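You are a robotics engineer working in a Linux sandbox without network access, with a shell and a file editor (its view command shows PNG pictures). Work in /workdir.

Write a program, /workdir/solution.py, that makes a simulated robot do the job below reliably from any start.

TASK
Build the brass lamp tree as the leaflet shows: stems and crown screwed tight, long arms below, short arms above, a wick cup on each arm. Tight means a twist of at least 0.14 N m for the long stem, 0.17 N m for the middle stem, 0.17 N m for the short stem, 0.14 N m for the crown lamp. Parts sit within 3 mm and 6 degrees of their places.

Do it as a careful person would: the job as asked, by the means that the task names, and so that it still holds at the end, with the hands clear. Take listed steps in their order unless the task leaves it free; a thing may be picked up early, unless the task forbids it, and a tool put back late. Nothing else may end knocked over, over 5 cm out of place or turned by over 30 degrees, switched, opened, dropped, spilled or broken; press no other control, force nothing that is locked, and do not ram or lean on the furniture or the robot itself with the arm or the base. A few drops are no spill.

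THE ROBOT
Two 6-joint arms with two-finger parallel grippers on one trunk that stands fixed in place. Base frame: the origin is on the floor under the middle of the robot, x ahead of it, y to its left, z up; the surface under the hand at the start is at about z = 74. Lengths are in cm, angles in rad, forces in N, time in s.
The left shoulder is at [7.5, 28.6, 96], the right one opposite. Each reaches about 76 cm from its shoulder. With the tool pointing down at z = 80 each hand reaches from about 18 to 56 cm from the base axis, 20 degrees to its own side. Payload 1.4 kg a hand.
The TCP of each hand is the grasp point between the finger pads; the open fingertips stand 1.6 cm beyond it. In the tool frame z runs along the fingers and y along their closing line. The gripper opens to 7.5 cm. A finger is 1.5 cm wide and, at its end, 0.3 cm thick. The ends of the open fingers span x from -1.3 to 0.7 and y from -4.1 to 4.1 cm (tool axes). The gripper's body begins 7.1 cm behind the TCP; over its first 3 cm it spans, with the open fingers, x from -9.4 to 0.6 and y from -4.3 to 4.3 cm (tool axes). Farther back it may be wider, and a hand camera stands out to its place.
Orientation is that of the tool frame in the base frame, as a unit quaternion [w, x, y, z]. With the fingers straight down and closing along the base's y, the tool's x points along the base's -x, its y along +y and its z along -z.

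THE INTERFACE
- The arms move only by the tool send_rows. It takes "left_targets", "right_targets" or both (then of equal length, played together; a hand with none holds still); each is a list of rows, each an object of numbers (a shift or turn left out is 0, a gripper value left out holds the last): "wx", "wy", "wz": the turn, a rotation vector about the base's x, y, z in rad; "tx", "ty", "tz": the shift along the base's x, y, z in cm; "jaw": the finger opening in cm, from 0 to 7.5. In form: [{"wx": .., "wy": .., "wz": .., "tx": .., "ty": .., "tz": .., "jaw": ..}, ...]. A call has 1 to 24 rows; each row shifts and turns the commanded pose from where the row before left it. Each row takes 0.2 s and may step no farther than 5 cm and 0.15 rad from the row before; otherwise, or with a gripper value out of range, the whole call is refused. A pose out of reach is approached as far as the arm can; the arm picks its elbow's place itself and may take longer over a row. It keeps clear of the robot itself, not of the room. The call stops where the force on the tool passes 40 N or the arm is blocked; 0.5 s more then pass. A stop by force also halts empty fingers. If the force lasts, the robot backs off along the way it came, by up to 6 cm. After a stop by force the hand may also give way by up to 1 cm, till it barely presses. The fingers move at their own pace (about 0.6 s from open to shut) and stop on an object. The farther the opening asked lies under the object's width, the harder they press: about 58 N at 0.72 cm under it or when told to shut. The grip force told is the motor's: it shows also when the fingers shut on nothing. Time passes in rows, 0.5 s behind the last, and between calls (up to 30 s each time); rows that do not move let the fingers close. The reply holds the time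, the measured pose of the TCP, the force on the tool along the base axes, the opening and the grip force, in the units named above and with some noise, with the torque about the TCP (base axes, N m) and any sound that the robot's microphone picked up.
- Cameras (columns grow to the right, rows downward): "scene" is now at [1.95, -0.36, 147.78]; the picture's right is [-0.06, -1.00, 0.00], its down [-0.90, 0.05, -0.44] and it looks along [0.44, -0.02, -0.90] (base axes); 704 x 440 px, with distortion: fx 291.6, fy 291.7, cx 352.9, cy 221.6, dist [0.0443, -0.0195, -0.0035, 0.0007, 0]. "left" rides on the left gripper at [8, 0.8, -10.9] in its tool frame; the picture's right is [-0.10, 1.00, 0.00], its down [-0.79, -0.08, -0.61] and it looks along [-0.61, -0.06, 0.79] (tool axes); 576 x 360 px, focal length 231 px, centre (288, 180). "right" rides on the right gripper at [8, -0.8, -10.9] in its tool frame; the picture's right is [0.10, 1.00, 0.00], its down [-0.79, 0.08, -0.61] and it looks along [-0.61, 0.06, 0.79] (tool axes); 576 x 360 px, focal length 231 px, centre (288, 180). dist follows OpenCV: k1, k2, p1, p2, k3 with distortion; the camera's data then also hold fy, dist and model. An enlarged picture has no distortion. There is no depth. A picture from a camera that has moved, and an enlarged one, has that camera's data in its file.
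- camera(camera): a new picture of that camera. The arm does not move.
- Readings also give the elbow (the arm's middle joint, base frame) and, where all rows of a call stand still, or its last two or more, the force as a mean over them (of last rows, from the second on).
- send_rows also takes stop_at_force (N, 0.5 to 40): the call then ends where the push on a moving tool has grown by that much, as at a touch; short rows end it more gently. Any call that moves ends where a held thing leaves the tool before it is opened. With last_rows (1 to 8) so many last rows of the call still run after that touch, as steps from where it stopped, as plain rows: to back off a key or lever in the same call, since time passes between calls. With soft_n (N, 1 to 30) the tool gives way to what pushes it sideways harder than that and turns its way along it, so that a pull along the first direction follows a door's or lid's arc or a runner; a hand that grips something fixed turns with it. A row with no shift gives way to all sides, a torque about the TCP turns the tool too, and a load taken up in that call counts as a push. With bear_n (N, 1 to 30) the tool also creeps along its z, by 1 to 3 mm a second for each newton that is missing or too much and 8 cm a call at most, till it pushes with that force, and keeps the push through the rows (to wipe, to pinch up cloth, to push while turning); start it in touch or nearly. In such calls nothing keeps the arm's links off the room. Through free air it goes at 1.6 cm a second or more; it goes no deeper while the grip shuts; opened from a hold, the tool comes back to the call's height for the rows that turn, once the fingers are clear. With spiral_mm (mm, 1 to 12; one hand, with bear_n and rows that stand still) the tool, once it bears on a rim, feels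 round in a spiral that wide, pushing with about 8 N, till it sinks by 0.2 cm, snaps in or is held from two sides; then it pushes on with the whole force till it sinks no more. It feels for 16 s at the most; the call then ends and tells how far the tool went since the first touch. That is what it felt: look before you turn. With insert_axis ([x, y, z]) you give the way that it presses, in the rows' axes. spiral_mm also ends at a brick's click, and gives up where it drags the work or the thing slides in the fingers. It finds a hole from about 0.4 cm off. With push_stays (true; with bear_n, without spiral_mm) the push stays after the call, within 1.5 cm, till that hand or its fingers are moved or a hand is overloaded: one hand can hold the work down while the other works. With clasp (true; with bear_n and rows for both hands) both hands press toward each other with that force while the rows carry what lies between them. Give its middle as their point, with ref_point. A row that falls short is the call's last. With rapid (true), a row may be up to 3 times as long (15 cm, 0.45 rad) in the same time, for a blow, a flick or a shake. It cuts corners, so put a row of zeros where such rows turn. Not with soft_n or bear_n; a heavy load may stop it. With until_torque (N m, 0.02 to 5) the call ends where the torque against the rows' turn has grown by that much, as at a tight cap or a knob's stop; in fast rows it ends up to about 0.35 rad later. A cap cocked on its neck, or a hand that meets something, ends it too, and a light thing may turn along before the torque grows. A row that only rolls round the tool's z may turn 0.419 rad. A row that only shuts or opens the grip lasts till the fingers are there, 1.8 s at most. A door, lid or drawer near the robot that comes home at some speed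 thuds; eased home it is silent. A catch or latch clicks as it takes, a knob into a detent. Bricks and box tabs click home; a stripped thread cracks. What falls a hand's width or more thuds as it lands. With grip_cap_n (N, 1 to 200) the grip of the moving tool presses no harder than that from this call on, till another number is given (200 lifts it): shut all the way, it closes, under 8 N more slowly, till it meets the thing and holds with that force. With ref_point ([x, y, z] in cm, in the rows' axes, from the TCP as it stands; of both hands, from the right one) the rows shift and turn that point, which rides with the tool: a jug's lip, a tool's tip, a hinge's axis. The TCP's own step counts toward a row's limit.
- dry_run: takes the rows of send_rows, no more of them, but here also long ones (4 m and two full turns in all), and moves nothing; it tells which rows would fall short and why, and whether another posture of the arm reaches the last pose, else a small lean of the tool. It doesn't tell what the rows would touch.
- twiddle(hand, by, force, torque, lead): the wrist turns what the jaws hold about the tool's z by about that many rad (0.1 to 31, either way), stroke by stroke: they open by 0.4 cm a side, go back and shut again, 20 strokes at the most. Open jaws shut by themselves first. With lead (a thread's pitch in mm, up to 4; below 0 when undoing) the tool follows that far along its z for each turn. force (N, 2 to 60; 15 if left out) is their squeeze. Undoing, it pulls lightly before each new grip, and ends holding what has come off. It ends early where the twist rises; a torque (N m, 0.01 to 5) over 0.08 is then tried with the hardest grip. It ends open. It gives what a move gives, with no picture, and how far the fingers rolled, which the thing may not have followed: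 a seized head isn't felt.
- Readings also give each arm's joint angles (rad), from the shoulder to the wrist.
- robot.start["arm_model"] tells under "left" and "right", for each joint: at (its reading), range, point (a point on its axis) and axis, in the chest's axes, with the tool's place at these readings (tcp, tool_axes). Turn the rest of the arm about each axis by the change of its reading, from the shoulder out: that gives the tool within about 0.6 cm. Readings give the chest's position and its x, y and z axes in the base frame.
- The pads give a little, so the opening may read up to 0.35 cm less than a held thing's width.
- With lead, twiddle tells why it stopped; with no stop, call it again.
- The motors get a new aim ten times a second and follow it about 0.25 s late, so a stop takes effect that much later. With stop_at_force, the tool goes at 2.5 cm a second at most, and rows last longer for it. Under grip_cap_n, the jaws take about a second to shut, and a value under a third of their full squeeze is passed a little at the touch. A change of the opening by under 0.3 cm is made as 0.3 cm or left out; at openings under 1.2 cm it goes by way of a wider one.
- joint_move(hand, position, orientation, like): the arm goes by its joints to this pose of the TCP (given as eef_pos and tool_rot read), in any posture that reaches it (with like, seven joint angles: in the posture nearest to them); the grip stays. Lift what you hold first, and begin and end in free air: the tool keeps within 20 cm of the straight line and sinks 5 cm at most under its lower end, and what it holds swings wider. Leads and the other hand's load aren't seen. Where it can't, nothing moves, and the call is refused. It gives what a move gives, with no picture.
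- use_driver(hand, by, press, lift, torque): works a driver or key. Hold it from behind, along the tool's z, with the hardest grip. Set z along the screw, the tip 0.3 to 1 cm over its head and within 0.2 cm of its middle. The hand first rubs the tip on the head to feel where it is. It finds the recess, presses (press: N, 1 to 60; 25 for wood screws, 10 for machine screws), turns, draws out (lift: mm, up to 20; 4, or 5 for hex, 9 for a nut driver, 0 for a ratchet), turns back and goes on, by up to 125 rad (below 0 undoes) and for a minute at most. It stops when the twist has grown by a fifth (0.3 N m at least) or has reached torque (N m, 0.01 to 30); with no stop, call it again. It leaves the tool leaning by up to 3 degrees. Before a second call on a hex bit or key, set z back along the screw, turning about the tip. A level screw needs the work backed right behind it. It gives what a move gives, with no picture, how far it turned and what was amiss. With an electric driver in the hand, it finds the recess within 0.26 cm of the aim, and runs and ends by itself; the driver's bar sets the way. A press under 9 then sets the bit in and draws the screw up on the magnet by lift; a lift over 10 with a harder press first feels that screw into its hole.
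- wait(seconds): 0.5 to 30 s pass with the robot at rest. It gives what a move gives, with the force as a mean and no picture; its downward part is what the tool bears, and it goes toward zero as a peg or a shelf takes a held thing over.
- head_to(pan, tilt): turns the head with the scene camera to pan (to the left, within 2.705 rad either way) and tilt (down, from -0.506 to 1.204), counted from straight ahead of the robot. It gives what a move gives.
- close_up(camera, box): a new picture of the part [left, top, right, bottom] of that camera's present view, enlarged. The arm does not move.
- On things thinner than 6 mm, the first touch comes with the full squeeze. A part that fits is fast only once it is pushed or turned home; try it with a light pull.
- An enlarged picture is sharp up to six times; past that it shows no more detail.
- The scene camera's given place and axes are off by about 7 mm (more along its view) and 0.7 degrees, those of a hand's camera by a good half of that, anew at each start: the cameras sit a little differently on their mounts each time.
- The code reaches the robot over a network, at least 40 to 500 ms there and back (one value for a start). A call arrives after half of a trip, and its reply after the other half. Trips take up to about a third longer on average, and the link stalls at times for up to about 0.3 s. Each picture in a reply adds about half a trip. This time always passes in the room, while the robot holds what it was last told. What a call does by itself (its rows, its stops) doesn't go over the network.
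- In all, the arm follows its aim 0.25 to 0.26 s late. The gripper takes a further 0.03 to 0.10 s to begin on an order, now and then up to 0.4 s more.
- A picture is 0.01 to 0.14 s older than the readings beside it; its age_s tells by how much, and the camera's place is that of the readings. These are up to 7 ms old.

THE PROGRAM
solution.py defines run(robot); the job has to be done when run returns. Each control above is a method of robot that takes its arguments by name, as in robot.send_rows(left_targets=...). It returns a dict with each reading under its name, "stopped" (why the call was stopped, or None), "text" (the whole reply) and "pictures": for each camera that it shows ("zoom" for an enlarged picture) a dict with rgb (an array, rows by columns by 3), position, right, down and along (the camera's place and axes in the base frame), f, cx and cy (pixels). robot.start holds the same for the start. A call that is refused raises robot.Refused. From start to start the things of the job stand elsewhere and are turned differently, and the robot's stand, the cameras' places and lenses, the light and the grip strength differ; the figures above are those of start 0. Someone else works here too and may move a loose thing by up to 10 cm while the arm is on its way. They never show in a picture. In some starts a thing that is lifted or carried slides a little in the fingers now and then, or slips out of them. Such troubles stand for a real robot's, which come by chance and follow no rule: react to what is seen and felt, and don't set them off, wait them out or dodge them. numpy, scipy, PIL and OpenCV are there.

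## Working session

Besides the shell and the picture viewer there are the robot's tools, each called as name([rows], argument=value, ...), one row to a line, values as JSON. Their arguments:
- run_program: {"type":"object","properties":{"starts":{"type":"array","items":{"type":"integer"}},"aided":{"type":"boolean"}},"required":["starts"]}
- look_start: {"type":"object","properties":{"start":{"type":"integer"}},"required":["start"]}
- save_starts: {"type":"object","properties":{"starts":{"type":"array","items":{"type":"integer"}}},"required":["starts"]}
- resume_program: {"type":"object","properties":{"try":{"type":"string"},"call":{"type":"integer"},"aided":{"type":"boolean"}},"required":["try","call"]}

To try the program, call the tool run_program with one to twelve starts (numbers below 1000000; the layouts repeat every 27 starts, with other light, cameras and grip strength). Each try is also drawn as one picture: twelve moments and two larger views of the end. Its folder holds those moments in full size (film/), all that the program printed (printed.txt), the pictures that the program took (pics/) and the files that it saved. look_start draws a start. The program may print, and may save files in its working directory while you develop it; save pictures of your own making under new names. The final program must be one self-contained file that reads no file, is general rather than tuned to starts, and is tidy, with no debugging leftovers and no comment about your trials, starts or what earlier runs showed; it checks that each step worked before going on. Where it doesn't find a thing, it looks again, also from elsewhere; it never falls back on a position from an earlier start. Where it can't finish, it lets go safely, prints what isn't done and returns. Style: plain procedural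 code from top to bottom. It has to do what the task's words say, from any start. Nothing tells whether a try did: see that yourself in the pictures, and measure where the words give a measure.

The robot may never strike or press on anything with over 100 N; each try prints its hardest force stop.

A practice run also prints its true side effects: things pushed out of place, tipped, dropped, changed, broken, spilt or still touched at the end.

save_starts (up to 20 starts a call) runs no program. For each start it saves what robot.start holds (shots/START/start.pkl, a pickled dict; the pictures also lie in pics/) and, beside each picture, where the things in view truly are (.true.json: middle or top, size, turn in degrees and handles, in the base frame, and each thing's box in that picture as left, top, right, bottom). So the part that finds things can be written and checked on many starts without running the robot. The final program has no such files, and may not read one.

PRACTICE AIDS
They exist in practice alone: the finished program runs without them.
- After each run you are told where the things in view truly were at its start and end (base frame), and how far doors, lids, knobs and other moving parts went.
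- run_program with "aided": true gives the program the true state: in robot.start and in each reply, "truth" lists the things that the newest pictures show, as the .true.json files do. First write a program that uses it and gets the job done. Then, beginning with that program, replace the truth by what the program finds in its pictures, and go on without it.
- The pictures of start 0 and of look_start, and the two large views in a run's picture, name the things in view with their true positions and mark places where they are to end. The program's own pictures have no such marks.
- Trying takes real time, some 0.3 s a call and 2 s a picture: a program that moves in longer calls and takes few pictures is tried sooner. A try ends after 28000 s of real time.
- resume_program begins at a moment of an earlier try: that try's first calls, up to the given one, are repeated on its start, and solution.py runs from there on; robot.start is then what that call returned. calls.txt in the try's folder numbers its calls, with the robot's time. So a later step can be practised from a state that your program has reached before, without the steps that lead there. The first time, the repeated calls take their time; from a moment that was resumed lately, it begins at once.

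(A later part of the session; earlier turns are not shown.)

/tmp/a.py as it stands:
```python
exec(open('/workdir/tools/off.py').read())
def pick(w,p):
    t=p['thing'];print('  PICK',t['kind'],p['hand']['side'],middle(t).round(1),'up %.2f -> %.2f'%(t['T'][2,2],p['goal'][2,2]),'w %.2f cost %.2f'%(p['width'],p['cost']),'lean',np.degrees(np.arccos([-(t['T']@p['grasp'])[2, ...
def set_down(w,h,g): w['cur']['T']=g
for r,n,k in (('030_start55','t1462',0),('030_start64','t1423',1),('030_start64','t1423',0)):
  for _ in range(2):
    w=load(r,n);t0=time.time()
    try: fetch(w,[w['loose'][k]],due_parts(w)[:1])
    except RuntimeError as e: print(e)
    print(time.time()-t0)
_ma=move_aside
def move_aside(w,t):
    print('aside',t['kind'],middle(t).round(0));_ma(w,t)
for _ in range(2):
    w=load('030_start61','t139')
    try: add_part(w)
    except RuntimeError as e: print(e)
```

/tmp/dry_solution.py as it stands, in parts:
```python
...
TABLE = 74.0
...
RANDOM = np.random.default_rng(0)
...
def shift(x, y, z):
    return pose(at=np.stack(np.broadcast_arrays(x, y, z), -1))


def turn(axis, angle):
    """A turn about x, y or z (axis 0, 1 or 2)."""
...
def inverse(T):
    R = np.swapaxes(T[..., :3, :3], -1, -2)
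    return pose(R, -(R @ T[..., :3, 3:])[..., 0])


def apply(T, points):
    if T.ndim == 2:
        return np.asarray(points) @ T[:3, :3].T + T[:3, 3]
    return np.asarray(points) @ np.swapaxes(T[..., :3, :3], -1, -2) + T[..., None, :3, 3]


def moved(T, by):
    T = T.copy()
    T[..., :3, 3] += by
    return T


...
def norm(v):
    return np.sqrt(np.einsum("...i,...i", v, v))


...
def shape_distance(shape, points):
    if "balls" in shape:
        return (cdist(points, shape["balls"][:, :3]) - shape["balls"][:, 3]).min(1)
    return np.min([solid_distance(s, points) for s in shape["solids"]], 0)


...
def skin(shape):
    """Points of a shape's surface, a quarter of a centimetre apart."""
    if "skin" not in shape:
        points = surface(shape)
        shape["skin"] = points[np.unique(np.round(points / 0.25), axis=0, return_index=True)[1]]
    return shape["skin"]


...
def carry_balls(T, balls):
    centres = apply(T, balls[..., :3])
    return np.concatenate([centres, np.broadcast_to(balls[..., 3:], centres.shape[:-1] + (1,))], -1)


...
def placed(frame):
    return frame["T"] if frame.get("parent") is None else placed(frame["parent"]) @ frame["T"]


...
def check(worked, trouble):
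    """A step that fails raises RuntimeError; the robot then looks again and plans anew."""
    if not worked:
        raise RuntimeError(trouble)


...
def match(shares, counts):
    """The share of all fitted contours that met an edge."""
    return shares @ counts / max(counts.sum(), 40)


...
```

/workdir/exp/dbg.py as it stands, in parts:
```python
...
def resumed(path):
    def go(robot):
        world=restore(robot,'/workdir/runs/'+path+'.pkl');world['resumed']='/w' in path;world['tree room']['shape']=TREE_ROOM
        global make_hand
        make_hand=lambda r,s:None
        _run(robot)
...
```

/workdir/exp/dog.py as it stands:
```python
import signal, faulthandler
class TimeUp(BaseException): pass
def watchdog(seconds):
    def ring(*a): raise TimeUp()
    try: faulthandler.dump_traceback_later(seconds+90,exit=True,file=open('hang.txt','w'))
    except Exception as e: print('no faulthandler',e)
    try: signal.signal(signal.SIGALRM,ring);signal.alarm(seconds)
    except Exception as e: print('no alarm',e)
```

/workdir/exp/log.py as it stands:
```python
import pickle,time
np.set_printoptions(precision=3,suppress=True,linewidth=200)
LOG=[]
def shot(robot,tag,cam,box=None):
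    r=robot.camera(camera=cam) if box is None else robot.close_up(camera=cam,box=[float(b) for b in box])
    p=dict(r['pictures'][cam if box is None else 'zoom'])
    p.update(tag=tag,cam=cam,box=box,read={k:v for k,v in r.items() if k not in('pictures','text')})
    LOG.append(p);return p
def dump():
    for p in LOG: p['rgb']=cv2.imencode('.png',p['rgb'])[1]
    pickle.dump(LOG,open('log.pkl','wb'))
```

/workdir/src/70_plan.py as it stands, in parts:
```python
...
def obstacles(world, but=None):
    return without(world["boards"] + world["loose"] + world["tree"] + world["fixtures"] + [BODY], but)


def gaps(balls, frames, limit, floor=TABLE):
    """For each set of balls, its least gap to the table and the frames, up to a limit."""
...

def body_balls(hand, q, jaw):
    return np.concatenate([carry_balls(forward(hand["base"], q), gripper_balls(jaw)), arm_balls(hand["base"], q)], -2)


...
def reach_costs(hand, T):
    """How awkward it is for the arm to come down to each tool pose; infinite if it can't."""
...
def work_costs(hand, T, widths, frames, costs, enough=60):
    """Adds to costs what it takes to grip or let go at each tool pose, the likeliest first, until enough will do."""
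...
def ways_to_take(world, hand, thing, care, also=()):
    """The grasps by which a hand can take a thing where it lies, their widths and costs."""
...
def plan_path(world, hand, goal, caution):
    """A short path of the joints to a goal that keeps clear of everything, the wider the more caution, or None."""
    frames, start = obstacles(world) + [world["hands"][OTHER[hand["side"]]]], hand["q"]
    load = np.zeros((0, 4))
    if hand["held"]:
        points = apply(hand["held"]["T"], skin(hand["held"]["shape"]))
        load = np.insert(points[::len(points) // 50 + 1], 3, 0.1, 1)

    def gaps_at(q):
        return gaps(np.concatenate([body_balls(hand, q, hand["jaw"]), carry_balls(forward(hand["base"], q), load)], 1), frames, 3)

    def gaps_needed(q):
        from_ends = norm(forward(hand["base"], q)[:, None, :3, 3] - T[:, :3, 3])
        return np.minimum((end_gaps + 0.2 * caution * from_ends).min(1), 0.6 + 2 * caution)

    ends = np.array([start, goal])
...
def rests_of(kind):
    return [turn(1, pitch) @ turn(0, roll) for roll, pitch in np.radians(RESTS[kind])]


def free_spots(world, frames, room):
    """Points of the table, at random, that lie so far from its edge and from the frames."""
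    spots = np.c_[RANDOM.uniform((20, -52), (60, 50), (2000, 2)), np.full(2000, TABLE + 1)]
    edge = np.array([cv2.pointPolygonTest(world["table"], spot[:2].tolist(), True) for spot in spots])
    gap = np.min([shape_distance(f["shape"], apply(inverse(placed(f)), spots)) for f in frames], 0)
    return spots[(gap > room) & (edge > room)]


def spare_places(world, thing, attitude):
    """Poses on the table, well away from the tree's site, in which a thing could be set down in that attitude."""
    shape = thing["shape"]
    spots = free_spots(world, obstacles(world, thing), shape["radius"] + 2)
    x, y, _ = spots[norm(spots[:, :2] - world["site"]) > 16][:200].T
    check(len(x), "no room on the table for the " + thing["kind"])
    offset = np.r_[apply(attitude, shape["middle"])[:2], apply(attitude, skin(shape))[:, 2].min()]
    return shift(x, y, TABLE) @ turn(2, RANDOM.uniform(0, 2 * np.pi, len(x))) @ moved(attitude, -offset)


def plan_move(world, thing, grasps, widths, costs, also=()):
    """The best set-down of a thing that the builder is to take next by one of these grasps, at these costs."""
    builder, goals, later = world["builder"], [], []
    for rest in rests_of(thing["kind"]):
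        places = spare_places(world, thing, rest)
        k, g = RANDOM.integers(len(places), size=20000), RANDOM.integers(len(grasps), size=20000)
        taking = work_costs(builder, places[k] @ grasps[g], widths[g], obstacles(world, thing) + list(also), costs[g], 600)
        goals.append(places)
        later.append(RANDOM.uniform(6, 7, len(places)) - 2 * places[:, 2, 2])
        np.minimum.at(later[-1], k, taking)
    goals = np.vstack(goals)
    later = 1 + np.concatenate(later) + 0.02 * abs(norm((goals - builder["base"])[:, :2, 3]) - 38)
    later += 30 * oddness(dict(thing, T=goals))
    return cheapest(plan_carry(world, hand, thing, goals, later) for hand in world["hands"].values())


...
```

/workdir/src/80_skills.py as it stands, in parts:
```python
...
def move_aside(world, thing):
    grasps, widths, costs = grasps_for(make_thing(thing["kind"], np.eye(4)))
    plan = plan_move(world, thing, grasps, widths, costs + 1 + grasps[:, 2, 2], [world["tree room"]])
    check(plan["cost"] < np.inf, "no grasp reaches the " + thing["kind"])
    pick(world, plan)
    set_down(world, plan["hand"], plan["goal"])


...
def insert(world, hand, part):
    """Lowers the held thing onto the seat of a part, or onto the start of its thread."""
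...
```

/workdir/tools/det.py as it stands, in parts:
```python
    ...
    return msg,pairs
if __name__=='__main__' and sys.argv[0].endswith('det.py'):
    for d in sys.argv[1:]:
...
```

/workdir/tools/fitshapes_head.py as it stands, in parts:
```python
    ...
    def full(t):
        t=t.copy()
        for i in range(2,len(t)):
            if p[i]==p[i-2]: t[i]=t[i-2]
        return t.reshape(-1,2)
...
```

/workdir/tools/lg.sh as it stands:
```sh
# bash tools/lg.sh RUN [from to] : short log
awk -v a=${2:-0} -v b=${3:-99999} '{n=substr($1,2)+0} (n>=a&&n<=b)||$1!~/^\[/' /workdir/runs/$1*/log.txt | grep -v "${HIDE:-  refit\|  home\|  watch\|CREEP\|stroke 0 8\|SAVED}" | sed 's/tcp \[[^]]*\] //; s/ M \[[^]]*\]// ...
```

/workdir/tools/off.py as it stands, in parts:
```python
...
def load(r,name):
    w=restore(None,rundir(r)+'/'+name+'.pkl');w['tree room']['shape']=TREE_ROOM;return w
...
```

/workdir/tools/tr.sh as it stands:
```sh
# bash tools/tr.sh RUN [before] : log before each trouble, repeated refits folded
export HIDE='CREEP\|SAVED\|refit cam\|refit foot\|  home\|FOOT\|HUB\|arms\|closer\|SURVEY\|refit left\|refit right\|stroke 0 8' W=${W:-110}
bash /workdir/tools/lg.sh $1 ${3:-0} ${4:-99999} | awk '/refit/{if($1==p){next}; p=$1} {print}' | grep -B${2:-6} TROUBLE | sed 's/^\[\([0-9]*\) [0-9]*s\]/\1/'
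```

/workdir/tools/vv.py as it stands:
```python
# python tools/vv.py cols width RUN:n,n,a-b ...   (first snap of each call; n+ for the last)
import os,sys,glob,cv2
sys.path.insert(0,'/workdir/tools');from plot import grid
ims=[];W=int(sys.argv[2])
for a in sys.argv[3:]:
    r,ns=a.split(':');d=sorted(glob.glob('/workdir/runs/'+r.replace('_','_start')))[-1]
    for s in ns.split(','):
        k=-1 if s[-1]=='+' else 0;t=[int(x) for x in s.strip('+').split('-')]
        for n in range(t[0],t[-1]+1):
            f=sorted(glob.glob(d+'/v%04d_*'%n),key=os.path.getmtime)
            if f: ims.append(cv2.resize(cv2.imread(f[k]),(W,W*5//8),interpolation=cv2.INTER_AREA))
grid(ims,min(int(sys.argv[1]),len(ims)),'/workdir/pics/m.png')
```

```bash
cd /workdir && cat > /tmp/b.py <<'E'
exec(open('/workdir/tools/off.py').read())
w=load('030_start55','t1462');t=w['loose'][0];h=w['builder'];t['T'][:2,3]=(40,-42)
g,wd,c=ways_to_take(w,h,t,0);print(len(g),np.percentile(np.degrees(np.arccos(g[:,2,2])),[0,25,50,75,100]))
for rest in rests_of('cup'):
    goals=spare_places(w,t,rest);k=RANDOM.integers(len(goals),size=20000);j=RANDOM.integers(len(g),size=20000)
    r=reach_costs(h,goals[k]@g[j]);cc=work_costs(h,goals[k]@g[j],wd[j],obstacles(w,t),c[j]);print(rest[2,2],np.isfinite(r).sum(),np.isfinite(cc).sum(),cc.min())
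w=load('030_start61','t139');t=w['loose'][12];h=w['builder']
for _ in range(5):
    g,wd,c=ways_to_take(w,h,t,0);print(len(g),c.min(),len(ways_to_take(w,h,t,0,[w['tree room']])[0]))
    for rest in rests_of('long arm'):
        goals=spare_places(w,t,rest);k=RANDOM.integers(len(goals),size=20000);j=RANDOM.integers(len(g),size=20000)
        r=reach_costs(h,goals[k]@g[j]);cc=work_costs(h,goals[k]@g[j],wd[j],obstacles(w,t),c[j]);print('  ',len(goals),rest[2,2].round(2),np.isfinite(r).sum(),np.isfinite(cc).sum(),cc.min())
print(np.round(goals[:,:2,3]).tolist())
E
python /tmp/b.py
```

```text
216 [ 0.     8.12  18.045 32.481 65.865]
1.0 0 0 inf
0.37460659341591196 0 0 inf
-0.9945218953682733 3779 134 1.7167695064347863
9 3.468391440250744 0
   154 0.99 0 0 inf
   157 0.0 0 0 inf
   144 0.0 0 0 inf
4 3.468391440250744 0
   159 0.99 0 0 inf
   143 0.0 0 0 inf
   170 0.0 0 0 inf
7 3.468391440250744 0
   166 0.99 0 0 inf
   145 0.0 0 0 inf
   141 0.0 0 0 inf
6 3.468391440250744 0
   164 0.99 0 0 inf
   183 0.0 0 0 inf
   179 0.0 0 0 inf
10 3.468391440250744 0
   167 0.99 0 0 inf
   161 0.0 0 0 inf
   145 0.0 0 0 inf
[[52.0, 38.0], [52.0, 40.0], [56.0, 40.0], [54.0, 37.0], [41.0, 44.0], [54.0, 37.0], [46.0, 32.0], [56.0, 42.0], [56.0, 49.0], [52.0, 41.0], [55.0, 41.0], [44.0, 46.0], [55.0, 50.0], [44.0, 34.0], [39.0, 39.0], [48.0, 48.0], [38.0, 46.0], [54.0, 47.0], [42.0, 42.0], [59.0, 45.0], [42.0, 46.0], [39.0, 46.0], [52.0, 36.0], [39.0, 37.0], [51.0, 44.0], [40.0, 43.0], [48.0, 41.0], [36.0, 50.0], [52.0, 51.0], [50.0, 33.0], [55.0, 44.0], [42.0, 39.0], [49.0, 44.0], [41.0, 48.0], [41.0, 42.0], [49.0, 44.0], [41.0, 45.0], [49.0, 37.0], [42.0, 40.0], [54.0, 49.0], [44.0, 35.0], [55.0, 44.0], [53.0, 37.0], [47.0, 52.0], [56.0, 53.0], [49.0, 46.0], [47.0, 33.0], [40.0, 46.0], [63.0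, 40.0], [44.0, 39.0], [39.0, 46.0], [47.0, 45.0], [41.0, 46.0], [44.0, 41.0], [61.0, 36.0], [52.0, 39.0], [41.0, 44.0], [43.0, 42.0], [39.0, 34.0], [58.0, 45.0], [56.0, 44.0], [47.0, 45.0], [46.0, 45.0], [46.0, 42.0], [36.0, 44.0], [54.0, 32.0], [55.0, 37.0], [47.0, 41.0], [46.0, 47.0], [51.0, 38.0], [48.0, 49.0], [40.0, 42.0], [59.0, 41.0], [42.0, 46.0], [59.0, 46.0], [59.0, 43.0], [48.0, 43.0], [50.0, 45.0], [40.0, 44.0], [59.0, 43.0], [46.0, 37.0], [50.0, 48.0], [61.0, 42.0], [35.0, 50.0], [50.0, 36.0], [56.0, 44.0], [39.0, 46.0], [45.0, 44.0], [55.0, 52.0], [55.0, 48.0], [45.0, 40.0], [59.0, 36.0], [57.0, 36.0], [51.0, 50.0], [55.0, 40.0], [60.0, 41.0], [54.0, 51.0], [44.0, 45.0], [58.0, 46.0], [44.0, 40.0], [39.0, 39.0], [59.0, 38.0], [55.0, 38.0], [42.0, 44.0], [58.0, 53.0], [46.0, 46.0], [54.0, 42.0], [54.0, 37.0], [49.0, 44.0], [44.0, 40.0], [45.0, 48.0], [45.0, 37.0], [52.0, 41.0], [47.0, 45.0], [47.0, 45.0], [39.0, 43.0], [55.0, 49.0], [42.0, 41.0], [52.0, 43.0], [58.0, 43.0], [40.0, 46.0], [55.0, 34.0], [47.0, 46.0], [61.0, 48.0], [58.0, 47.0], [60.0, 35.0], [50.0, 39.0], [60.0, 36.0], [58.0, 44.0], [50.0, 50.0], [60.0, 41.0], [61.0, 34.0], [63.0, 46.0], [57.0, 40.0], [54.0, 37.0], [53.0, 37.0], [59.0, 37.0], [52.0, 49.0], [55.0, 44.0], [48.0, 40.0], [44.0, 42.0], [53.0, 37.0], [40.0, 40.0], [54.0, 45.0], [40.0, 48.0]]
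```

```bash
cd /workdir && python - <<'E'
import sys;sys.path.insert(0,'tools');from ed import *
fn('free_spots','''def free_spots(world, frames, room):
    """Points of the table, at random, that lie well within its edge and so far from the frames."""
    spots = np.c_[RANDOM.uniform((20, -54), (60, 52), (3000, 2)), np.full(3000, TABLE + 1)]
    edge = np.array([cv2.pointPolygonTest(world["table"], spot[:2].tolist(), True) for spot in spots])
    gap = np.min([shape_distance(f["shape"], apply(inverse(placed(f)), spots)) for f in frames], 0)
    return spots[(gap > room) & (edge > 6.8)]
''')
fn('spare_places','''def spare_places(world, thing, attitude):
    """Poses on the table, well away from the tree's site, in which a thing could be set down in that attitude."""
    shape, frames = thing["shape"], obstacles(world, thing)
    spots = free_spots(world, frames, 3.5)
    x, y, _ = spots[norm(spots[:, :2] - world["site"]) > 16][:400].T
    check(len(x), "no room on the table for the " + thing["kind"])
    offset = np.r_[apply(attitude, shape["middle"])[:2], apply(attitude, skin(shape))[:, 2].min()]
    places = shift(x, y, TABLE) @ turn(2, RANDOM.uniform(0, 2 * np.pi, len(x))) @ moved(attitude, -offset)
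    gap = gaps(carry_balls(places, skin_balls(shape)), frames, 2.2, floor=0)
    return places[gap > gap.max() - 0.1]
''')
sub('''    load = np.zeros((0, 4))
    if hand["held"]:
        points = apply(hand["held"]["T"], skin(hand["held"]["shape"]))
        load = np.insert(points[::len(points) // 50 + 1], 3, 0.1, 1)
''','''    load = carry_balls(hand["held"]["T"], skin_balls(hand["held"]["shape"])) if hand["held"] else np.zeros((0, 4))
''')
sub('''def body_balls(''','''def skin_balls(shape):
    return np.insert(skin(shape)[::len(skin(shape)) // 50 + 1], 3, 0.1, 1)


def body_balls(''')
sub('''    """The best set-down of a thing that the builder is to take next by one of these grasps, at these costs."""
    builder, goals, later = world["builder"], [], []
    for rest in rests_of(thing["kind"]):''','''    """The best set-down of a thing that the builder is to take next by one of these grasps, at these costs.

    A cup that lies upside down is tilted until it will tip onto its side.
    """
    builder, goals, later = world["builder"], [], []
    for rest in rests_of(thing["kind"]) + [turn(1, 1.75)] * int(thing["T"][2, 2] < -0.9):''')
E
sed -i 's/^for _ in range(2):/for _ in range(4):/' /tmp/a.py; python /tmp/a.py
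```

```text
  PICK cup right [ 50.2 -29.9  75.5] up -0.99 -> -0.18 w 2.04 cost 7.32 lean [42. 53.] [ 40. -46.]
  PICK cup right [ 39.3 -45.   76.1] up -0.18 -> 1.00 w 3.90 cost 0.22 lean [36. 67.] [32. -8.]
0.8343503475189209
  PICK cup right [ 50.2 -29.9  75.5] up -0.99 -> -0.18 w 2.04 cost 12.54 lean [28. 56.] [ 42. -39.]
  PICK cup right [ 43.8 -39.2  76.1] up -0.18 -> 0.37 w 3.90 cost 3.60 lean [ 7. 25.] [ 42. -47.]
  PICK cup right [ 42.9 -45.7  75.5] up 0.37 -> 1.00 w 3.90 cost 0.09 lean [32. 33.] [32. -8.]
1.120246171951294
  PICK cup right [ 60.9 -15.1  75.5] up -0.99 -> -0.18 w 2.04 cost 6.30 lean [46. 55.] [45.  9.]
  PICK cup right [44.1 10.  76.1] up -0.18 -> 1.00 w 3.90 cost 0.41 lean [28. 76.] [ 30. -14.]
0.6682188510894775
  PICK cup right [ 60.9 -15.1  75.5] up -0.99 -> -0.18 w 2.04 cost 7.05 lean [58. 61.] [ 46. -55.]
  PICK cup right [ 45.3 -53.8  76.1] up -0.18 -> 1.00 w 3.90 cost 0.37 lean [28. 75.] [ 30. -14.]
0.6475450992584229
  PICK cup right [ 40.9 -38.4  75.4] up 0.41 -> 1.00 w 3.90 cost 0.17 lean [11. 58.] [ 30. -14.]
0.09905767440795898
  PICK cup right [ 40.9 -38.4  75.4] up 0.41 -> 1.00 w 3.90 cost 0.11 lean [18. 51.] [ 30. -14.]
0.1006779670715332
aside long arm [ 71. -45.  75.]
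  PICK long arm right [ 71.2 -44.8  75.4] up 0.99 -> 0.99 w 0.50 cost 3.84 lean [47. 46.] [ 43. -52.]
  PICK foot right [57.3 -4.3 76.4] up 1.00 -> 1.00 w 2.58 cost 0.22 lean [26. 26.] [ 39. -24.]
  PICK foot right [57.3 -4.3 76.4] up 1.00 -> 1.00 w 2.58 cost 0.22 lean [28. 28.] [ 39. -24.]
  PICK foot right [57.3 -4.3 76.4] up 1.00 -> 1.00 w 2.58 cost 0.21 lean [33. 33.] [ 39. -24.]
  PICK foot right [57.3 -4.3 76.4] up 1.00 -> 1.00 w 2.58 cost 0.16 lean [33. 33.] [ 39. -24.]
```

```bash
cd /workdir && bash tools/tr.sh 030_start54 7; echo; bash tools/tr.sh 030_start57 7
```

```text
622 thing long arm 1 0.83 first 0.84 n 1 [ 0.1 0.2 -0.7] [2. 0. 1.]
628 jaw 0.46
630 thing long arm 1 0.81 first 0.81 n 1 [-0.3 0.2 -0.2] [-12. -7. -1.]
635 restate 0 [0. 0. 0. 0. 0. 0.]
635 INSERT long arm lean 15
643 thing long arm 1 0.29 first 0.00 n 24 [0. 0. 0.] [0. 0. 0.]
643 watch 1 0.69 [0.] [0.]
643 TROUBLE the long arm slipped
646 SET DOWN [47.1 -7.3 75.8] up 0.99
649 thing long arm 1 0.70 first 0.73 n 1 [-1.8 -0.1 -1.2] [ 2. -69. -7.]
654 thing long arm 1 0.02 first 0.02 n 3 [0. 0. 0.] [0. 0. 0.]
654 TROUBLE the long arm did not stay as it was set down
--
771 pushed [ 2. -6.2 -16. ] [-34. -79. 3.] jaw 0.46 F [-6.1, 1.5, 12.9]
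773 thing long arm 1 0.69 first 0.71 n 1 [-0.5 0.7 -2. ] [ 25. -158. -10.]
773 watch 1 0.81 [0.84] [179.]
773 seen [ 0.7 0.5 -9.1] [22. 78. 3.] jaw 0.46 F [-6.1, 1.5, 12.9]
777 thing long arm 1 0.79 first 0.81 n 1 [-0.1 0.5 -0.2] [ 40. -5. -10.]
777 watch 1 0.77 [0.81] [250.]
777 SEAT long arm [ 0.5 -0.9 7.8] [85. 63. -5.]
777 TROUBLE the long arm does not sit in its place
--
811 watch 1 0.83 [0.82] [314.]
811 SEAT long arm [ 0.5 -1.4 7. ] [72. 48. 6.]
826 PICK the long arm right [ 38.9 -12.1 86.6] up 1.00 w 0.50 lean 4 cost 0.17
830 thing long arm 1 0.87 first 0.88 n 1 [ 0.1 -1.2 -0.1] [12. 8. 2.]
832 thing long arm 1 0.86 first 0.87 n 1 [-0.4 1.3 0.3] [ 10. -0. -18.]
835 jaw 0.42
837 thing long arm 1 0.22 first 0.00 n 21 [0. 0. 0.] [0. 0. 0.]
837 TROUBLE the long arm slipped
840 SET DOWN [48.5 -5.7 75.8] up 0.99
843 thing long arm 1 0.80 first 0.52 n 2 [-7.8 -0.7 -5.8] [ -4. 3. -19.]
855 thing long arm 1 0.03 first 0.03 n 3 [0. 0. 0.] [0. 0. 0.]
855 TROUBLE the long arm did not stay as it was set down
--
1316 watch 3 0.80 [0.84 0.84 0.71] [137. 220. 255.]
1316 SEAT short arm [ 0. -0. 0.3] [-8. 38. 4.]
1316 PICK the short arm right [ 67.1 -10.6 75.2] up 0.96 w 0.59 lean 50 cost 2.74
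1319 NOPATH 1
1322 thing short arm 1 0.77 first 0.79 n 1 [ 1.5 -1.7 -1.1] [10. 4. -6.]
1325 thing short arm 1 0.75 first 0.78 n 1 [1.3 0.8 2.5] [-4. -2. -3.]
1333 jaw 0.0
1333 TROUBLE the fingers missed the short arm

716 thing long arm 1 0.84 first 0.85 n 1 [-0.6 -2.2 -0.1] [ 1. -6. -7.]
724 jaw 0.42
726 thing long arm 1 0.81 first 0.64 n 5 [ 2.6 -0.3 -3.4] [19. 12. 3.]
729 INSERT long arm lean 20
732 NOPATH 1
737 thing long arm 2 0.26 first 0.27 n 35 [0. 0. 0.] [0. 0. 0.]
737 watch 2 0.82 [0. 0.75] [ 0. 13.]
737 TROUBLE the long arm slipped
--
1230 pushed [ 0.8 -0.8 -14. ] [1. 2. 5.] jaw 3.81 F [0.8, 1.0, 2.4]
1233 thing cup 3 0.76 first 0.76 n 1 [ 0. 0. -0.] [-0. 3. 0.]
1233 watch 3 0.55 [0.79 0.75 0.7 ] [250. 199. 160.]
1233 seen [ 0.6 -1.5 -13.4] [ 0. 29. 41.] jaw 3.81 F [0.8, 1.0, 2.4]
1234 SOUND heard: thud
1238 thing cup 1 0.06 first 0.08 n 3 [0. 0. 0.] [0. 0. 0.]
1238 watch 1 0.07 [0.07] [271.]
1238 TROUBLE the cup does not sit in its place
--
1340 watch 3 0.76 [0.8 0.67 0.78] [270. 201. 246.]
1340 SEAT cup [-0.1 0.4 0.4] [ 2. -4. -6.]
1340 PICK the cup right [ 34.5 -21. 75.5] up 1.00 w 3.90 lean 0 cost 0.00
1343 thing cup 1 0.85 first 0.86 n 1 [ 0.5 1.4 -0.4] [4. 2. 0.]
1345 thing cup 1 0.84 first 0.86 n 1 [ 0.3 -1.7 -0. ] [-2. -1. 0.]
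1350 jaw 3.58
1351 STOPPED send_rows stopped in row 7 (right hand): the held thing left the tool; the commanded pose
1351 TROUBLE the right arm was stopped: stopped in row 7 (right hand): the held thing left the tool; t
```

```bash
cd /workdir && HIDE='CREEP\|SAVED\|restate\|  home' W=130 bash tools/lg.sh 030_start54 612 660;  HIDE='CREEP\|SAVED\|restate\|  home\|thing' W=130 bash tools/lg.sh 030_start57 1216 1240; python tools/vv.py 3 480 030_54:630,641-643,649,654 030_57:1231-1233+
```

```text
[614 1066s] thing long arm 1 0.71 first 0.73 n 1 [0.9 1.5 0.6] [-2. 8. 5.]
[614 1066s] PICK the long arm right [46.4 0.2 75.5] up 0.99 w 0.50 lean 21 cost 0.04
[620 1083s] thing long arm 1 0.84 first 0.85 n 1 [ 0.5 -1. -0.4] [ 7. -7. -3.]
[622 1085s] thing long arm 1 0.83 first 0.84 n 1 [ 0.1 0.2 -0.7] [2. 0. 1.]
[628 1093s] jaw 0.46
[630 1095s] thing long arm 1 0.81 first 0.81 n 1 [-0.3 0.2 -0.2] [-12. -7. -1.]
[635 1111s] INSERT long arm lean 15
[642 1128s] refit right 0.68 [ 0.3 -1.4 -0.8] [ 0. 0. -1.]
[643 1128s] refit cam scene 0.13 [0. 0. 0.] [0. 0. 0.]
[643 1128s] refit cam scene 0.13 [0. 0. 0.] [0. 0. 0.]
[643 1128s] thing long arm 1 0.29 first 0.00 n 24 [0. 0. 0.] [0. 0. 0.]
[643 1128s] watch 1 0.69 [0.] [0.]
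[643 1128s] TROUBLE the long arm slipped
[646 1133s] SET DOWN [47.1 -7.3 75.8] up 0.99
[649 1139s] thing long arm 1 0.70 first 0.73 n 1 [-1.8 -0.1 -1.2] [ 2. -69. -7.]
[654 1147s] thing long arm 1 0.02 first 0.02 n 3 [0. 0. 0.] [0. 0. 0.]
[654 1147s] TROUBLE the long arm did not stay as it was set down
[657 1151s] NOPATH 1
[1216 2180s] refit cam left 0.37 [-0.9 -0.6 -0.5] [ 0. 1. -1.]
[1216 2180s] refit cam left 0.44 [-5.1 -2.7 0.3] [ 3. -9. 3.]
[1216 2180s] watch 1 0.50 [0.8] [249.]
[1219 2185s] refit right 0.20 [0. 0. 0.] [0. 0. 0.]
[1220 2185s] refit cam scene 0.31 [0. 0. 0.] [0. 0. 0.]
[1220 2185s] refit cam scene 0.49 [6.6 5.2 1.9] [-5. 9. -4.]
[1221 2185s] refit cam left 0.35 [0. 0. 0.] [0. 0. 0.]
[1221 2185s] refit cam left 0.44 [2.3 2.3 0.5] [-2. 7. -5.]
[1221 2185s] watch 2 0.49 [0.78 0.82] [250. 213.]
[1223 2189s] refit right 0.16 [0. 0. 0.] [0. 0. 0.]
[1224 2189s] refit cam scene 0.33 [0. 0. 0.] [0. 0. 0.]
[1224 2189s] refit cam scene 0.49 [ 2. 4.9 -4.7] [-9. 4. 1.]
[1225 2189s] refit cam left 0.35 [0. 0. 0.] [0. 0. 0.]
[1225 2189s] refit cam left 0.46 [ 1.3 -1.7 -3.1] [-3. 5. -3.]
[1225 2189s] watch 3 0.50 [0.79 0.81 0.74] [250. 206. 174.]
[1228 2196s] over [-0.5 1.1 4.1] [ -6. -17. 0.] jaw 3.81 F [1.2, 0.9, -0.9]
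[1229 2199s] down [-1.6 -1.8 -5. ] [ 6. 15. 1.] jaw 3.81 F [-1.9, 0.7, 0.3]
[1230 2201s] pushed [ 0.8 -0.8 -14. ] [1. 2. 5.] jaw 3.81 F [0.8, 1.0, 2.4]
[1231 2201s] refit right 0.13 [0. 0. 0.] [0. 0. 0.]
[1232 2201s] refit cam scene 0.34 [0. 0. 0.] [0. 0. 0.]
[1232 2201s] refit cam scene 0.53 [-2.2 -0.6 -0.4] [-2. 1. 3.]
[1233 2201s] refit cam left 0.36 [4.8 0. 2.3] [-1. -1. 2.]
[1233 2201s] refit cam left 0.45 [-6.2 -3.1 -3.8] [ 0. 1. -3.]
[1233 2201s] watch 3 0.55 [0.79 0.75 0.7 ] [250. 199. 160.]
[1233 2201s] seen [ 0.6 -1.5 -13.4] [ 0. 29. 41.] jaw 3.81 F [0.8, 1.0, 2.4]
[1234 2205s] SOUND heard: thud
[1236 2207s] refit right 0.14 [0. 0. 0.] [0. 0. 0.]
[1237 2207s] refit cam scene 0.31 [0. 0. 0.] [0. 0. 0.]
[1237 2207s] refit cam scene 0.13 [0. 0. 0.] [0. 0. 0.]
[1238 2207s] refit cam left 0.29 [0. 0. 0.] [0. 0. 0.]
[1238 2207s] refit cam left 0.26 [0. 0. 0.] [0. 0. 0.]
[1238 2207s] watch 1 0.07 [0.07] [271.]
[1238 2207s] TROUBLE the cup does not sit in its place
```

View /workdir/pics/m.png

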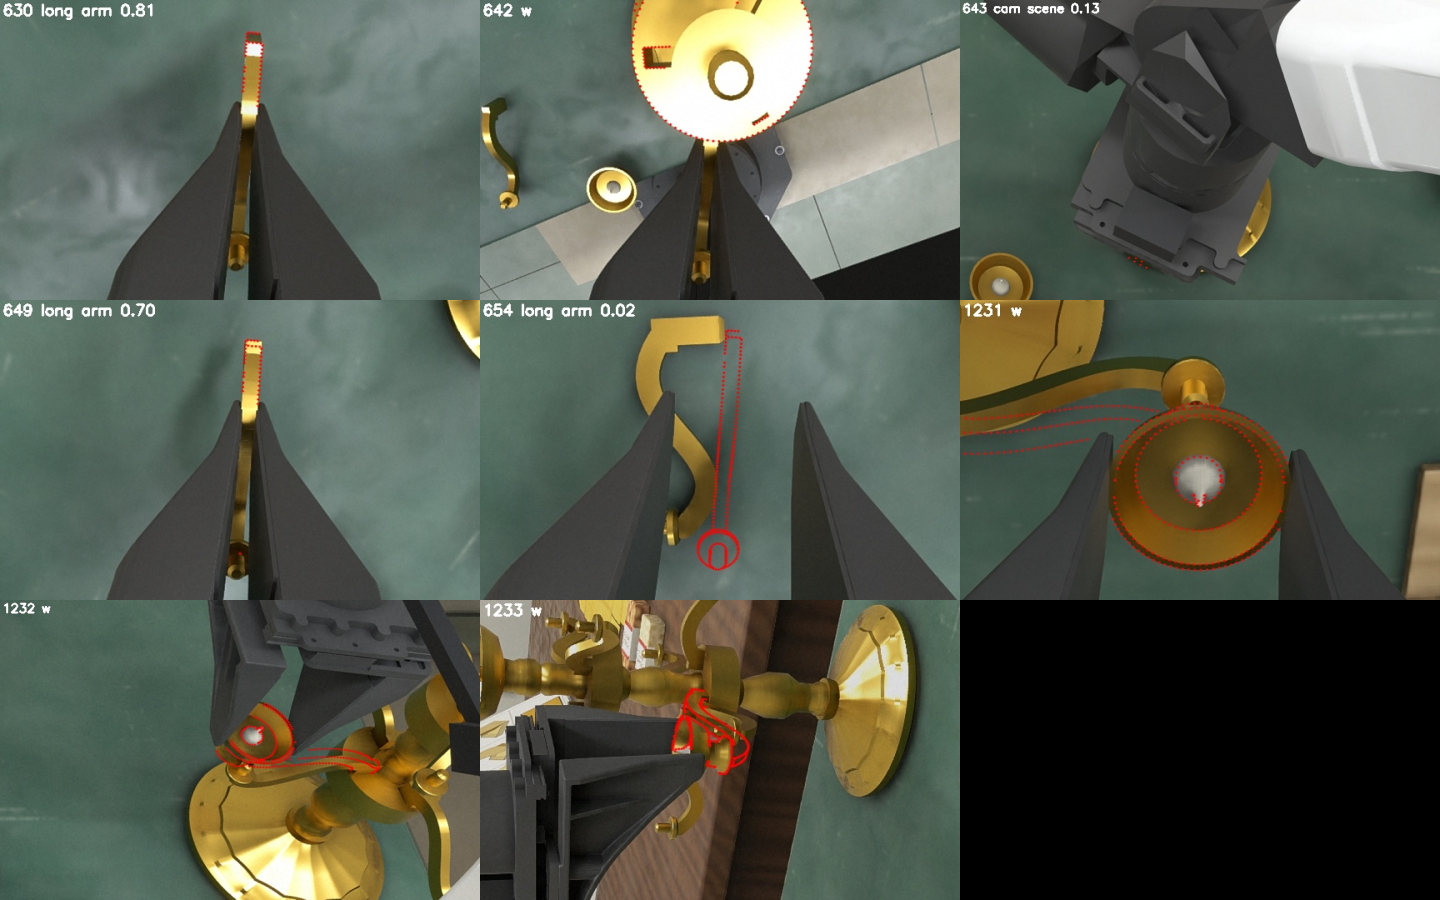

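```bash
cd /workdir && grep "HUB\|arms\|FOOT" runs/030_start57*/log.txt | cut -c1-200 | tail -22;  HIDE='CREEP\|SAVED\|restate\|  home\|thing\|refit cam\|stroke 0' W=150 bash tools/lg.sh 030_start57 1085 1216 | grep -v "watch 3 0.[78]\|refit right 0.[78]"
```

```text
[1189 2139s] FOOT [0.62 0.62] [-0.1  2.4  0. ]
[1189 2139s]   arms [0.   0.   0.   0.   0.   0.   0.   0.   0.   0.   0.   0.   0.   0.   0.   0.   0.05 0.06 0.   0.  ]
[1190 2139s] HUB four-slot hub yaw 82.0 []
[1190 2139s]   arms [0.79]
[1191 2139s] HUB three-slot hub yaw 134.0 []
[1259 2230s] FOOT [0.73 0.73] [ 1.1 -0.7  0. ]
[1262 2240s] FOOT [0.7 0.7] [-0.1  0.  -0. ]
[1262 2240s]   arms [0.28 0.84 0.84 0.83 0.2  0.2  0.19 0.12 0.1  0.04 0.12 0.1  0.1  0.08 0.09 0.08 0.07 0.07 0.13 0.2 ]
[1263 2240s] HUB four-slot hub yaw 92.7 []
[1263 2240s]   arms [0.78]
[1264 2240s] HUB three-slot hub yaw 133.7 []
[1372 2412s] FOOT [0.74 0.74] [ 1.4 -0.2 -0. ]
[1377 2427s] FOOT [0.74 0.74] [-0.   0.2 -0. ]
[1377 2427s]   arms [0.65 0.65 0.77 0.39 0.38 0.33 0.19 0.12 0.09 0.18 0.19 0.18 0.24 0.26 0.19 0.3  0.33 0.5  0.49 0.65]
[1378 2427s] HUB four-slot hub yaw 93.1 []
[1378 2427s]   arms [0.27 0.54 0.35 0.24 0.   0.   0.   0.   0.   0.   0.   0.   0.   0.   0.   0.   0.   0.   0.   0.   0.   0.   0.   0.   0.   0.   0.31]
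[1379 2427s] HUB three-slot hub yaw 134.2 []
[1630 2832s] FOOT [0.72 0.72] [-0.7  2.3  0. ]
[1630 2832s]   arms [0.88]
[1631 2832s] HUB four-slot hub yaw 92.9 []
[1631 2832s]   arms [0.81]
[1632 2832s] HUB three-slot hub yaw 133.7 []
[1092 1914s] jaw 5.28
[1094 1916s] SET DOWN [26.5 4.8 74. ] up 1.00
[1102 1931s] PICK the crown right [26.9 4.5 76.9] up 1.00 w 5.60 lean 28 cost 0.05
[1114 1955s] jaw 5.31
[1119 1967s] INSERT crown lean 28
[1122 1974s] refit right 0.47 [ 2.5 -1.7 0.2] [-0. -1. -1.]
[1127 1983s] refit right 0.35 [0. 0. 0.] [0. 0. 0.]
[1134 1992s] over [ 0.3 -0.3 5.4] [-17. -12. 2.] jaw 5.28 F [-1.2, 3.0, -2.8]
[1135 1997s] down [-0.1 0.7 -5. ] [14. 7. -1.] jaw 5.28 F [-2.3, 3.2, 0.2]
[1136 1999s] pushed [ 0.2 -0.1 -4.8] [ 7. 5. -11.] jaw 5.28 F [1.2, -6.5, 5.7]
[1137 1999s] refit right 0.67 [ 0.3 -0.4 0.5] [ 0. 0. -0.]
[1139 1999s] seen [-0.1 0.3 -4.7] [ 12. -1. -16.] jaw 5.28 F [1.2, -6.5, 5.7]
[1144 2006s] SEAT crown [-0.3 0.6 5. ] [ -8. -3. -19.]
[1149 2016s] SEAT crown [-0.1 0.3 5.1] [-10. -5. -17.]
[1167 2100s] stroke 53 57 0.45 5.31 0.09 14.0 
[1170 2109s] stroke 6 12 0.46 5.54 0.09 16.0 
[1171 2111s] stroke 12 18 0.47 5.54 0.1 21.0 
[1172 2114s] stroke 18 24 0.47 5.54 0.1 16.0 
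[1173 2116s] stroke 24 30 0.48 5.54 0.08 20.0 
[1174 2118s] stroke 30 36 0.48 5.54 0.08 23.0 
[1176 2120s] stroke 36 42 0.49 5.54 0.17 24.0 []
[1178 2122s] stroke 42 44 0.50 5.54 0.2 31.0 []
[1180 2124s] stroke 44 46 0.50 5.54 0.28 40.0 []
[1182 2126s] stroke 46 48 0.50 5.54 0.3 38.0 []
[1189 2139s] refit foot 0.62 [-0.1 2.4 0. ] [ 0. 0. -0.]
[1189 2139s] refit foot 0.62 [-0.1 2.4 0. ] [ 0. 0. -0.]
[1189 2139s] FOOT [0.62 0.62] [-0.1 2.4 0. ]
[1189 2139s] arms [0. 0. 0. 0. 0. 0. 0. 0. 0. 0. 0. 0. 0. 0. 0. 0. 0.05 0.06 0. 0. ]
[1190 2139s] HUB four-slot hub yaw 82.0 []
[1190 2139s] arms [0.79]
[1191 2139s] HUB three-slot hub yaw 134.0 []
[1191 2139s] gone? long arm [ 31. -56. 86.] [0. 0.04] [ 0. 161.]
[1191 2139s] gone? long arm [ 26. -50. 86.] [0. 0.1] [ 0. 221.]
[1191 2139s] gone? long arm [ 33. -45. 86.] [0. 0.17] [ 0. 277.]
[1191 2139s] gone? long arm [ 37. -52. 86.] [0.38 0.18] [ 18. 268.]
[1194 2139s] watch 2 0.72 [0.72 0.66] [320. 199.]
[1194 2139s] SEAT crown [-0.8 0.5 -0.5] [-12. -5. -2.]
[1194 2139s] PICK the cup right [ 52.9 -42.4 75.5] up 1.00 w 3.90 lean 7 cost 0.00
[1206 2164s] jaw 3.81
[1211 2174s] INSERT cup lean 7
[1214 2180s] refit right 0.19 [0. 0. 0.] [0. 0. 0.]
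[1216 2180s] watch 1 0.50 [0.8] [249.]
```

```bash
cd /workdir && cat > tools/st.py <<'E'
# python tools/st.py RUNPREFIX... : outcome of each pick
import sys,glob,re,collections
rows=[]
for p in sys.argv[1:]:
  for f in sorted(glob.glob('/workdir/runs/'+p+'*/log.txt')):
    cur=None
    for l in open(f):
        m=re.match(r'\[(\d+) .*PICK the (.*) (left|right) .* up (\S+) w (\S+) lean (\S+) cost (\S+)',l)
        if m: cur=dict(run=f.split('/')[3][:11].replace('start',''),n=int(m[1]),kind=m[2],up=float(m[4]),w=float(m[5]),lean=int(m[6]),cost=float(m[7]),jaw=None,what='',trouble='');rows.append(cur)
        elif cur and not cur['trouble']:
            m=re.search(r'\]   jaw (\S+)',l)
            if m: cur['jaw']=float(m[1])
            if 'SET DOWN' in l: cur['what']='down '+l.split()[-1][:3]
            if 'INSERT' in l: cur['what']='insert'
            if 'TROUBLE' in l and 'no grasp' not in l: cur['trouble']=re.sub(r'the \w+ arm was stopped: stopped in|\(.*hand\):|;.*','',l.split('TROUBLE')[1].strip())
if __name__=='__main__':
    c=collections.defaultdict(list)
    for r in rows:
        k=r['kind'].split()[-1]
        c[(k,('face' if r['w']<.52 else 'pin' if r['w']<.62 else 'edge')+(' flat' if r['up']<.7 else '') if k=='arm' else (r['jaw'] or 0)>3.7 if k=='cup' else '',r['what'][:8] if k=='arm' else '')].append(r)
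    for k in sorted(c,key=str): print(k,len(c[k]),[(r['run'],r['n'],r['trouble'][-28:]) for r in c[k] if r['trouble']])
E
python tools/st.py 030
```

```text
('arm', 'edge flat', '') 1 [('030_63', 1566, 'hort arm is not where it was')]
('arm', 'edge flat', 'down 0.0') 7 []
('arm', 'edge flat', 'insert') 3 []
('arm', 'face flat', 'down 0.9') 1 []
('arm', 'face', '') 6 [('030_54', 826, 'the long arm slipped'), ('030_56', 763, 'the held thing left the tool'), ('030_56', 899, 'the left arm does not follow'), ('030_58', 1465, 'long arm is not where it was'), ('030_58', 1641, 'long arm is not where it was'), ('030_63', 964, 'the held thing left the tool')]
('arm', 'face', 'down 0.9') 15 []
('arm', 'face', 'insert') 79 [('030_54', 614, 'the long arm slipped'), ('030_57', 707, 'the long arm slipped'), ('030_58', 531, 'the long arm slipped'), ('030_58', 720, 'the long arm slipped'), ('030_58', 1047, 'the short arm slipped'), ('030_58', 1208, 'the short arm does not go in'), ('030_62', 571, 'the long arm slipped'), ('030_62', 798, 'the long arm slipped'), ('030_62', 874, 'the long arm slipped'), ('030_63', 647, 'long arm is not in its place'), ('030_63', 880, 'the short arm slipped'), ('030_65', 527, 'the long arm slipped')]
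('arm', 'pin flat', '') 1 [('030_63', 1689, 'hort arm is not where it was')]
('arm', 'pin flat', 'down 0.0') 1 []
('arm', 'pin flat', 'down 0.9') 5 []
('arm', 'pin flat', 'insert') 6 [('030_54', 720, 'rm does not sit in its place')]
('arm', 'pin', '') 4 [('030_54', 1316, 'fingers missed the short arm'), ('030_56', 1060, 'fingers missed the short arm'), ('030_62', 706, ' fingers missed the long arm'), ('030_65', 989, 'long arm is not where it was')]
('arm', 'pin', 'down 0.9') 16 []
('arm', 'pin', 'insert') 1 [('030_65', 863, 'long arm is not in its place')]
('crown', '', '') 15 []
('cup', False, '') 36 [('030_55', 74, 'the held thing left the tool'), ('030_57', 1340, 'the held thing left the tool'), ('030_63', 1431, 'the cup slipped'), ('030_64', 1176, 'the held thing left the tool')]
('cup', True, '') 39 [('030_57', 1194, 'up does not sit in its place'), ('030_59', 1149, 'the held thing left the tool'), ('030_60', 1182, 'the held thing left the tool'), ('030_64', 1270, 'the held thing left the tool')]
('foot', '', '') 11 []
('hub', '', '') 33 [('030_55', 230, 'slot hub is not where it was'), ('030_59', 371, 'slot hub is not where it was')]
('stem', '', '') 53 [('030_55', 540, 'the held thing left the tool'), ('030_64', 410, 'the held thing left the tool'), ('030_64', 471, 'the held thing left the tool'), ('030_65', 226, 'dle stem is not screwed home')]
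```

```bash
cd /workdir && for s in 58 62 63; do echo == $s; grep "INSERT\|watch\|TROUBLE\|over \|down \|pushed\|seen\|NOPATH" runs/030_start$s*/log.txt | sed 's/tcp \[[^]]*\] //; s/ M \[[^]]*\]//; s/  */ /g; s/^\[\([0-9]*\) [0-9]*s\]/\1/' | grep -B5 "TROUBLE.*\(slipped\|go in\|its place\)" | cut -c1-100; done
```

```text
== 58
531 watch 3 0.82 [0.66 0.76 0.75] [161. 165. 149.]
534 NOPATH 1
549 INSERT long arm lean 19
552 NOPATH 1
557 watch 2 0.80 [0. 0.] [0. 0.]
557 TROUBLE the long arm slipped
--
698 NOPATH 1
712 NOPATH 1
733 INSERT long arm lean 17
736 NOPATH 1
740 watch 2 0.80 [0. 0.] [0. 0.]
740 TROUBLE the long arm slipped
--
1108 over [0.2 0.9 4. ] [ -6. -15. 7.] jaw 0.46 F [-6.0, 3.8, -3.5]
1109 down [-0.4 0.7 -7.6] [ 6. 22. 8.] jaw 0.46 F [-1.9, 0.6, 0.0]
1110 pushed [ 0.9 0.9 -15.6] [ 2. -16. -2.] jaw 0.46 F [7.0, -2.4, 4.3]
1111 pushed [ 0.6 1.7 -19.3] [ -4. -14. 4.] jaw 0.46 F [3.5, -3.2, 12.3]
1113 watch 2 0.82 [0.78 0. ] [7. 0.]
1113 TROUBLE the short arm slipped
--
1326 watch 2 0.69 [0.84 0.88] [18. 80.]
1326 over [-0.7 0.8 5.2] [ -4. -17. -7.] jaw 0.44 F [-3.2, 1.4, -0.9]
1327 down [-0.2 0.7 -0.4] [ 7. 7. -8.] jaw 0.44 F [-3.9, 1.8, 3.3]
1329 watch 2 0.70 [0.87 0.83] [10. 81.]
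1329 seen [-1. 0.3 0.7] [ 24. 11. -15.] jaw 0.44 F [-3.9, 1.8, 3.3]
1330 TROUBLE the short arm does not go in
== 62
553 watch 3 0.84 [0.74 0.79 0.71] [165. 165. 157.]
573 NOPATH 1
583 NOPATH 1
588 INSERT long arm lean 13
595 watch 1 0.75 [0.] [0.]
595 TROUBLE the long arm slipped
--
789 NOPATH 1
813 NOPATH 1
817 INSERT long arm lean 15
819 NOPATH 1
824 watch 1 0.82 [0.] [0.]
824 TROUBLE the long arm slipped
836 NOPATH 1
889 NOPATH 1
893 INSERT long arm lean 5
895 NOPATH 1
900 watch 1 0.88 [0.] [0.]
900 TROUBLE the long arm slipped
== 63
692 down [ 1.8 0.8 -5.7] [ 9. 13. 2.] jaw 0.41 F [-5.4, 0.9, -0.3]
693 pushed [ 3.6 4.1 -6. ] [-21. -27. 2.] jaw 0.41 F [1.7, -9.0, 7.6]
694 pushed [ 3.9 3.1 -22.7] [-13. -14. -5.] jaw 0.41 F [-1.8, -3.3, 6.9]
696 watch 2 0.85 [0. 0.82] [ 0. 135.]
696 seen [ 3.2 2.4 -22.1] [ 3. 2. -3.] jaw 0.41 F [-1.8, -3.3, 6.9]
696 TROUBLE the long arm is not in its place
--
880 watch 3 0.81 [0.8 0.85 0.79] [174. 290. 315.]
896 INSERT short arm lean 23
899 NOPATH 1
903 watch 2 0.84 [0.86 0. ] [37. 0.]
913 watch 2 0.86 [0.64 0. ] [7. 0.]
913 TROUBLE the short arm slipped
--
1459 watch 2 0.76 [0. 0.77] [ 0. 66.]
1459 over [-0.6 -0.7 5.9] [ 0. -29. -2.] jaw 3.67 F [-0.9, 1.0, -1.8]
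1460 down [ 0.4 -0.4 -7.4] [16. 1. -3.] jaw 3.64 F [-3.1, 0.9, -0.9]
1461 pushed [ -0.1 0.3 -10.6] [-2. -5. -1.] jaw 3.64 F [4.0, -2.5, 4.3]
1463 watch 2 0.75 [0. 0.63] [ 0. 15.]
1463 TROUBLE the cup slipped
```

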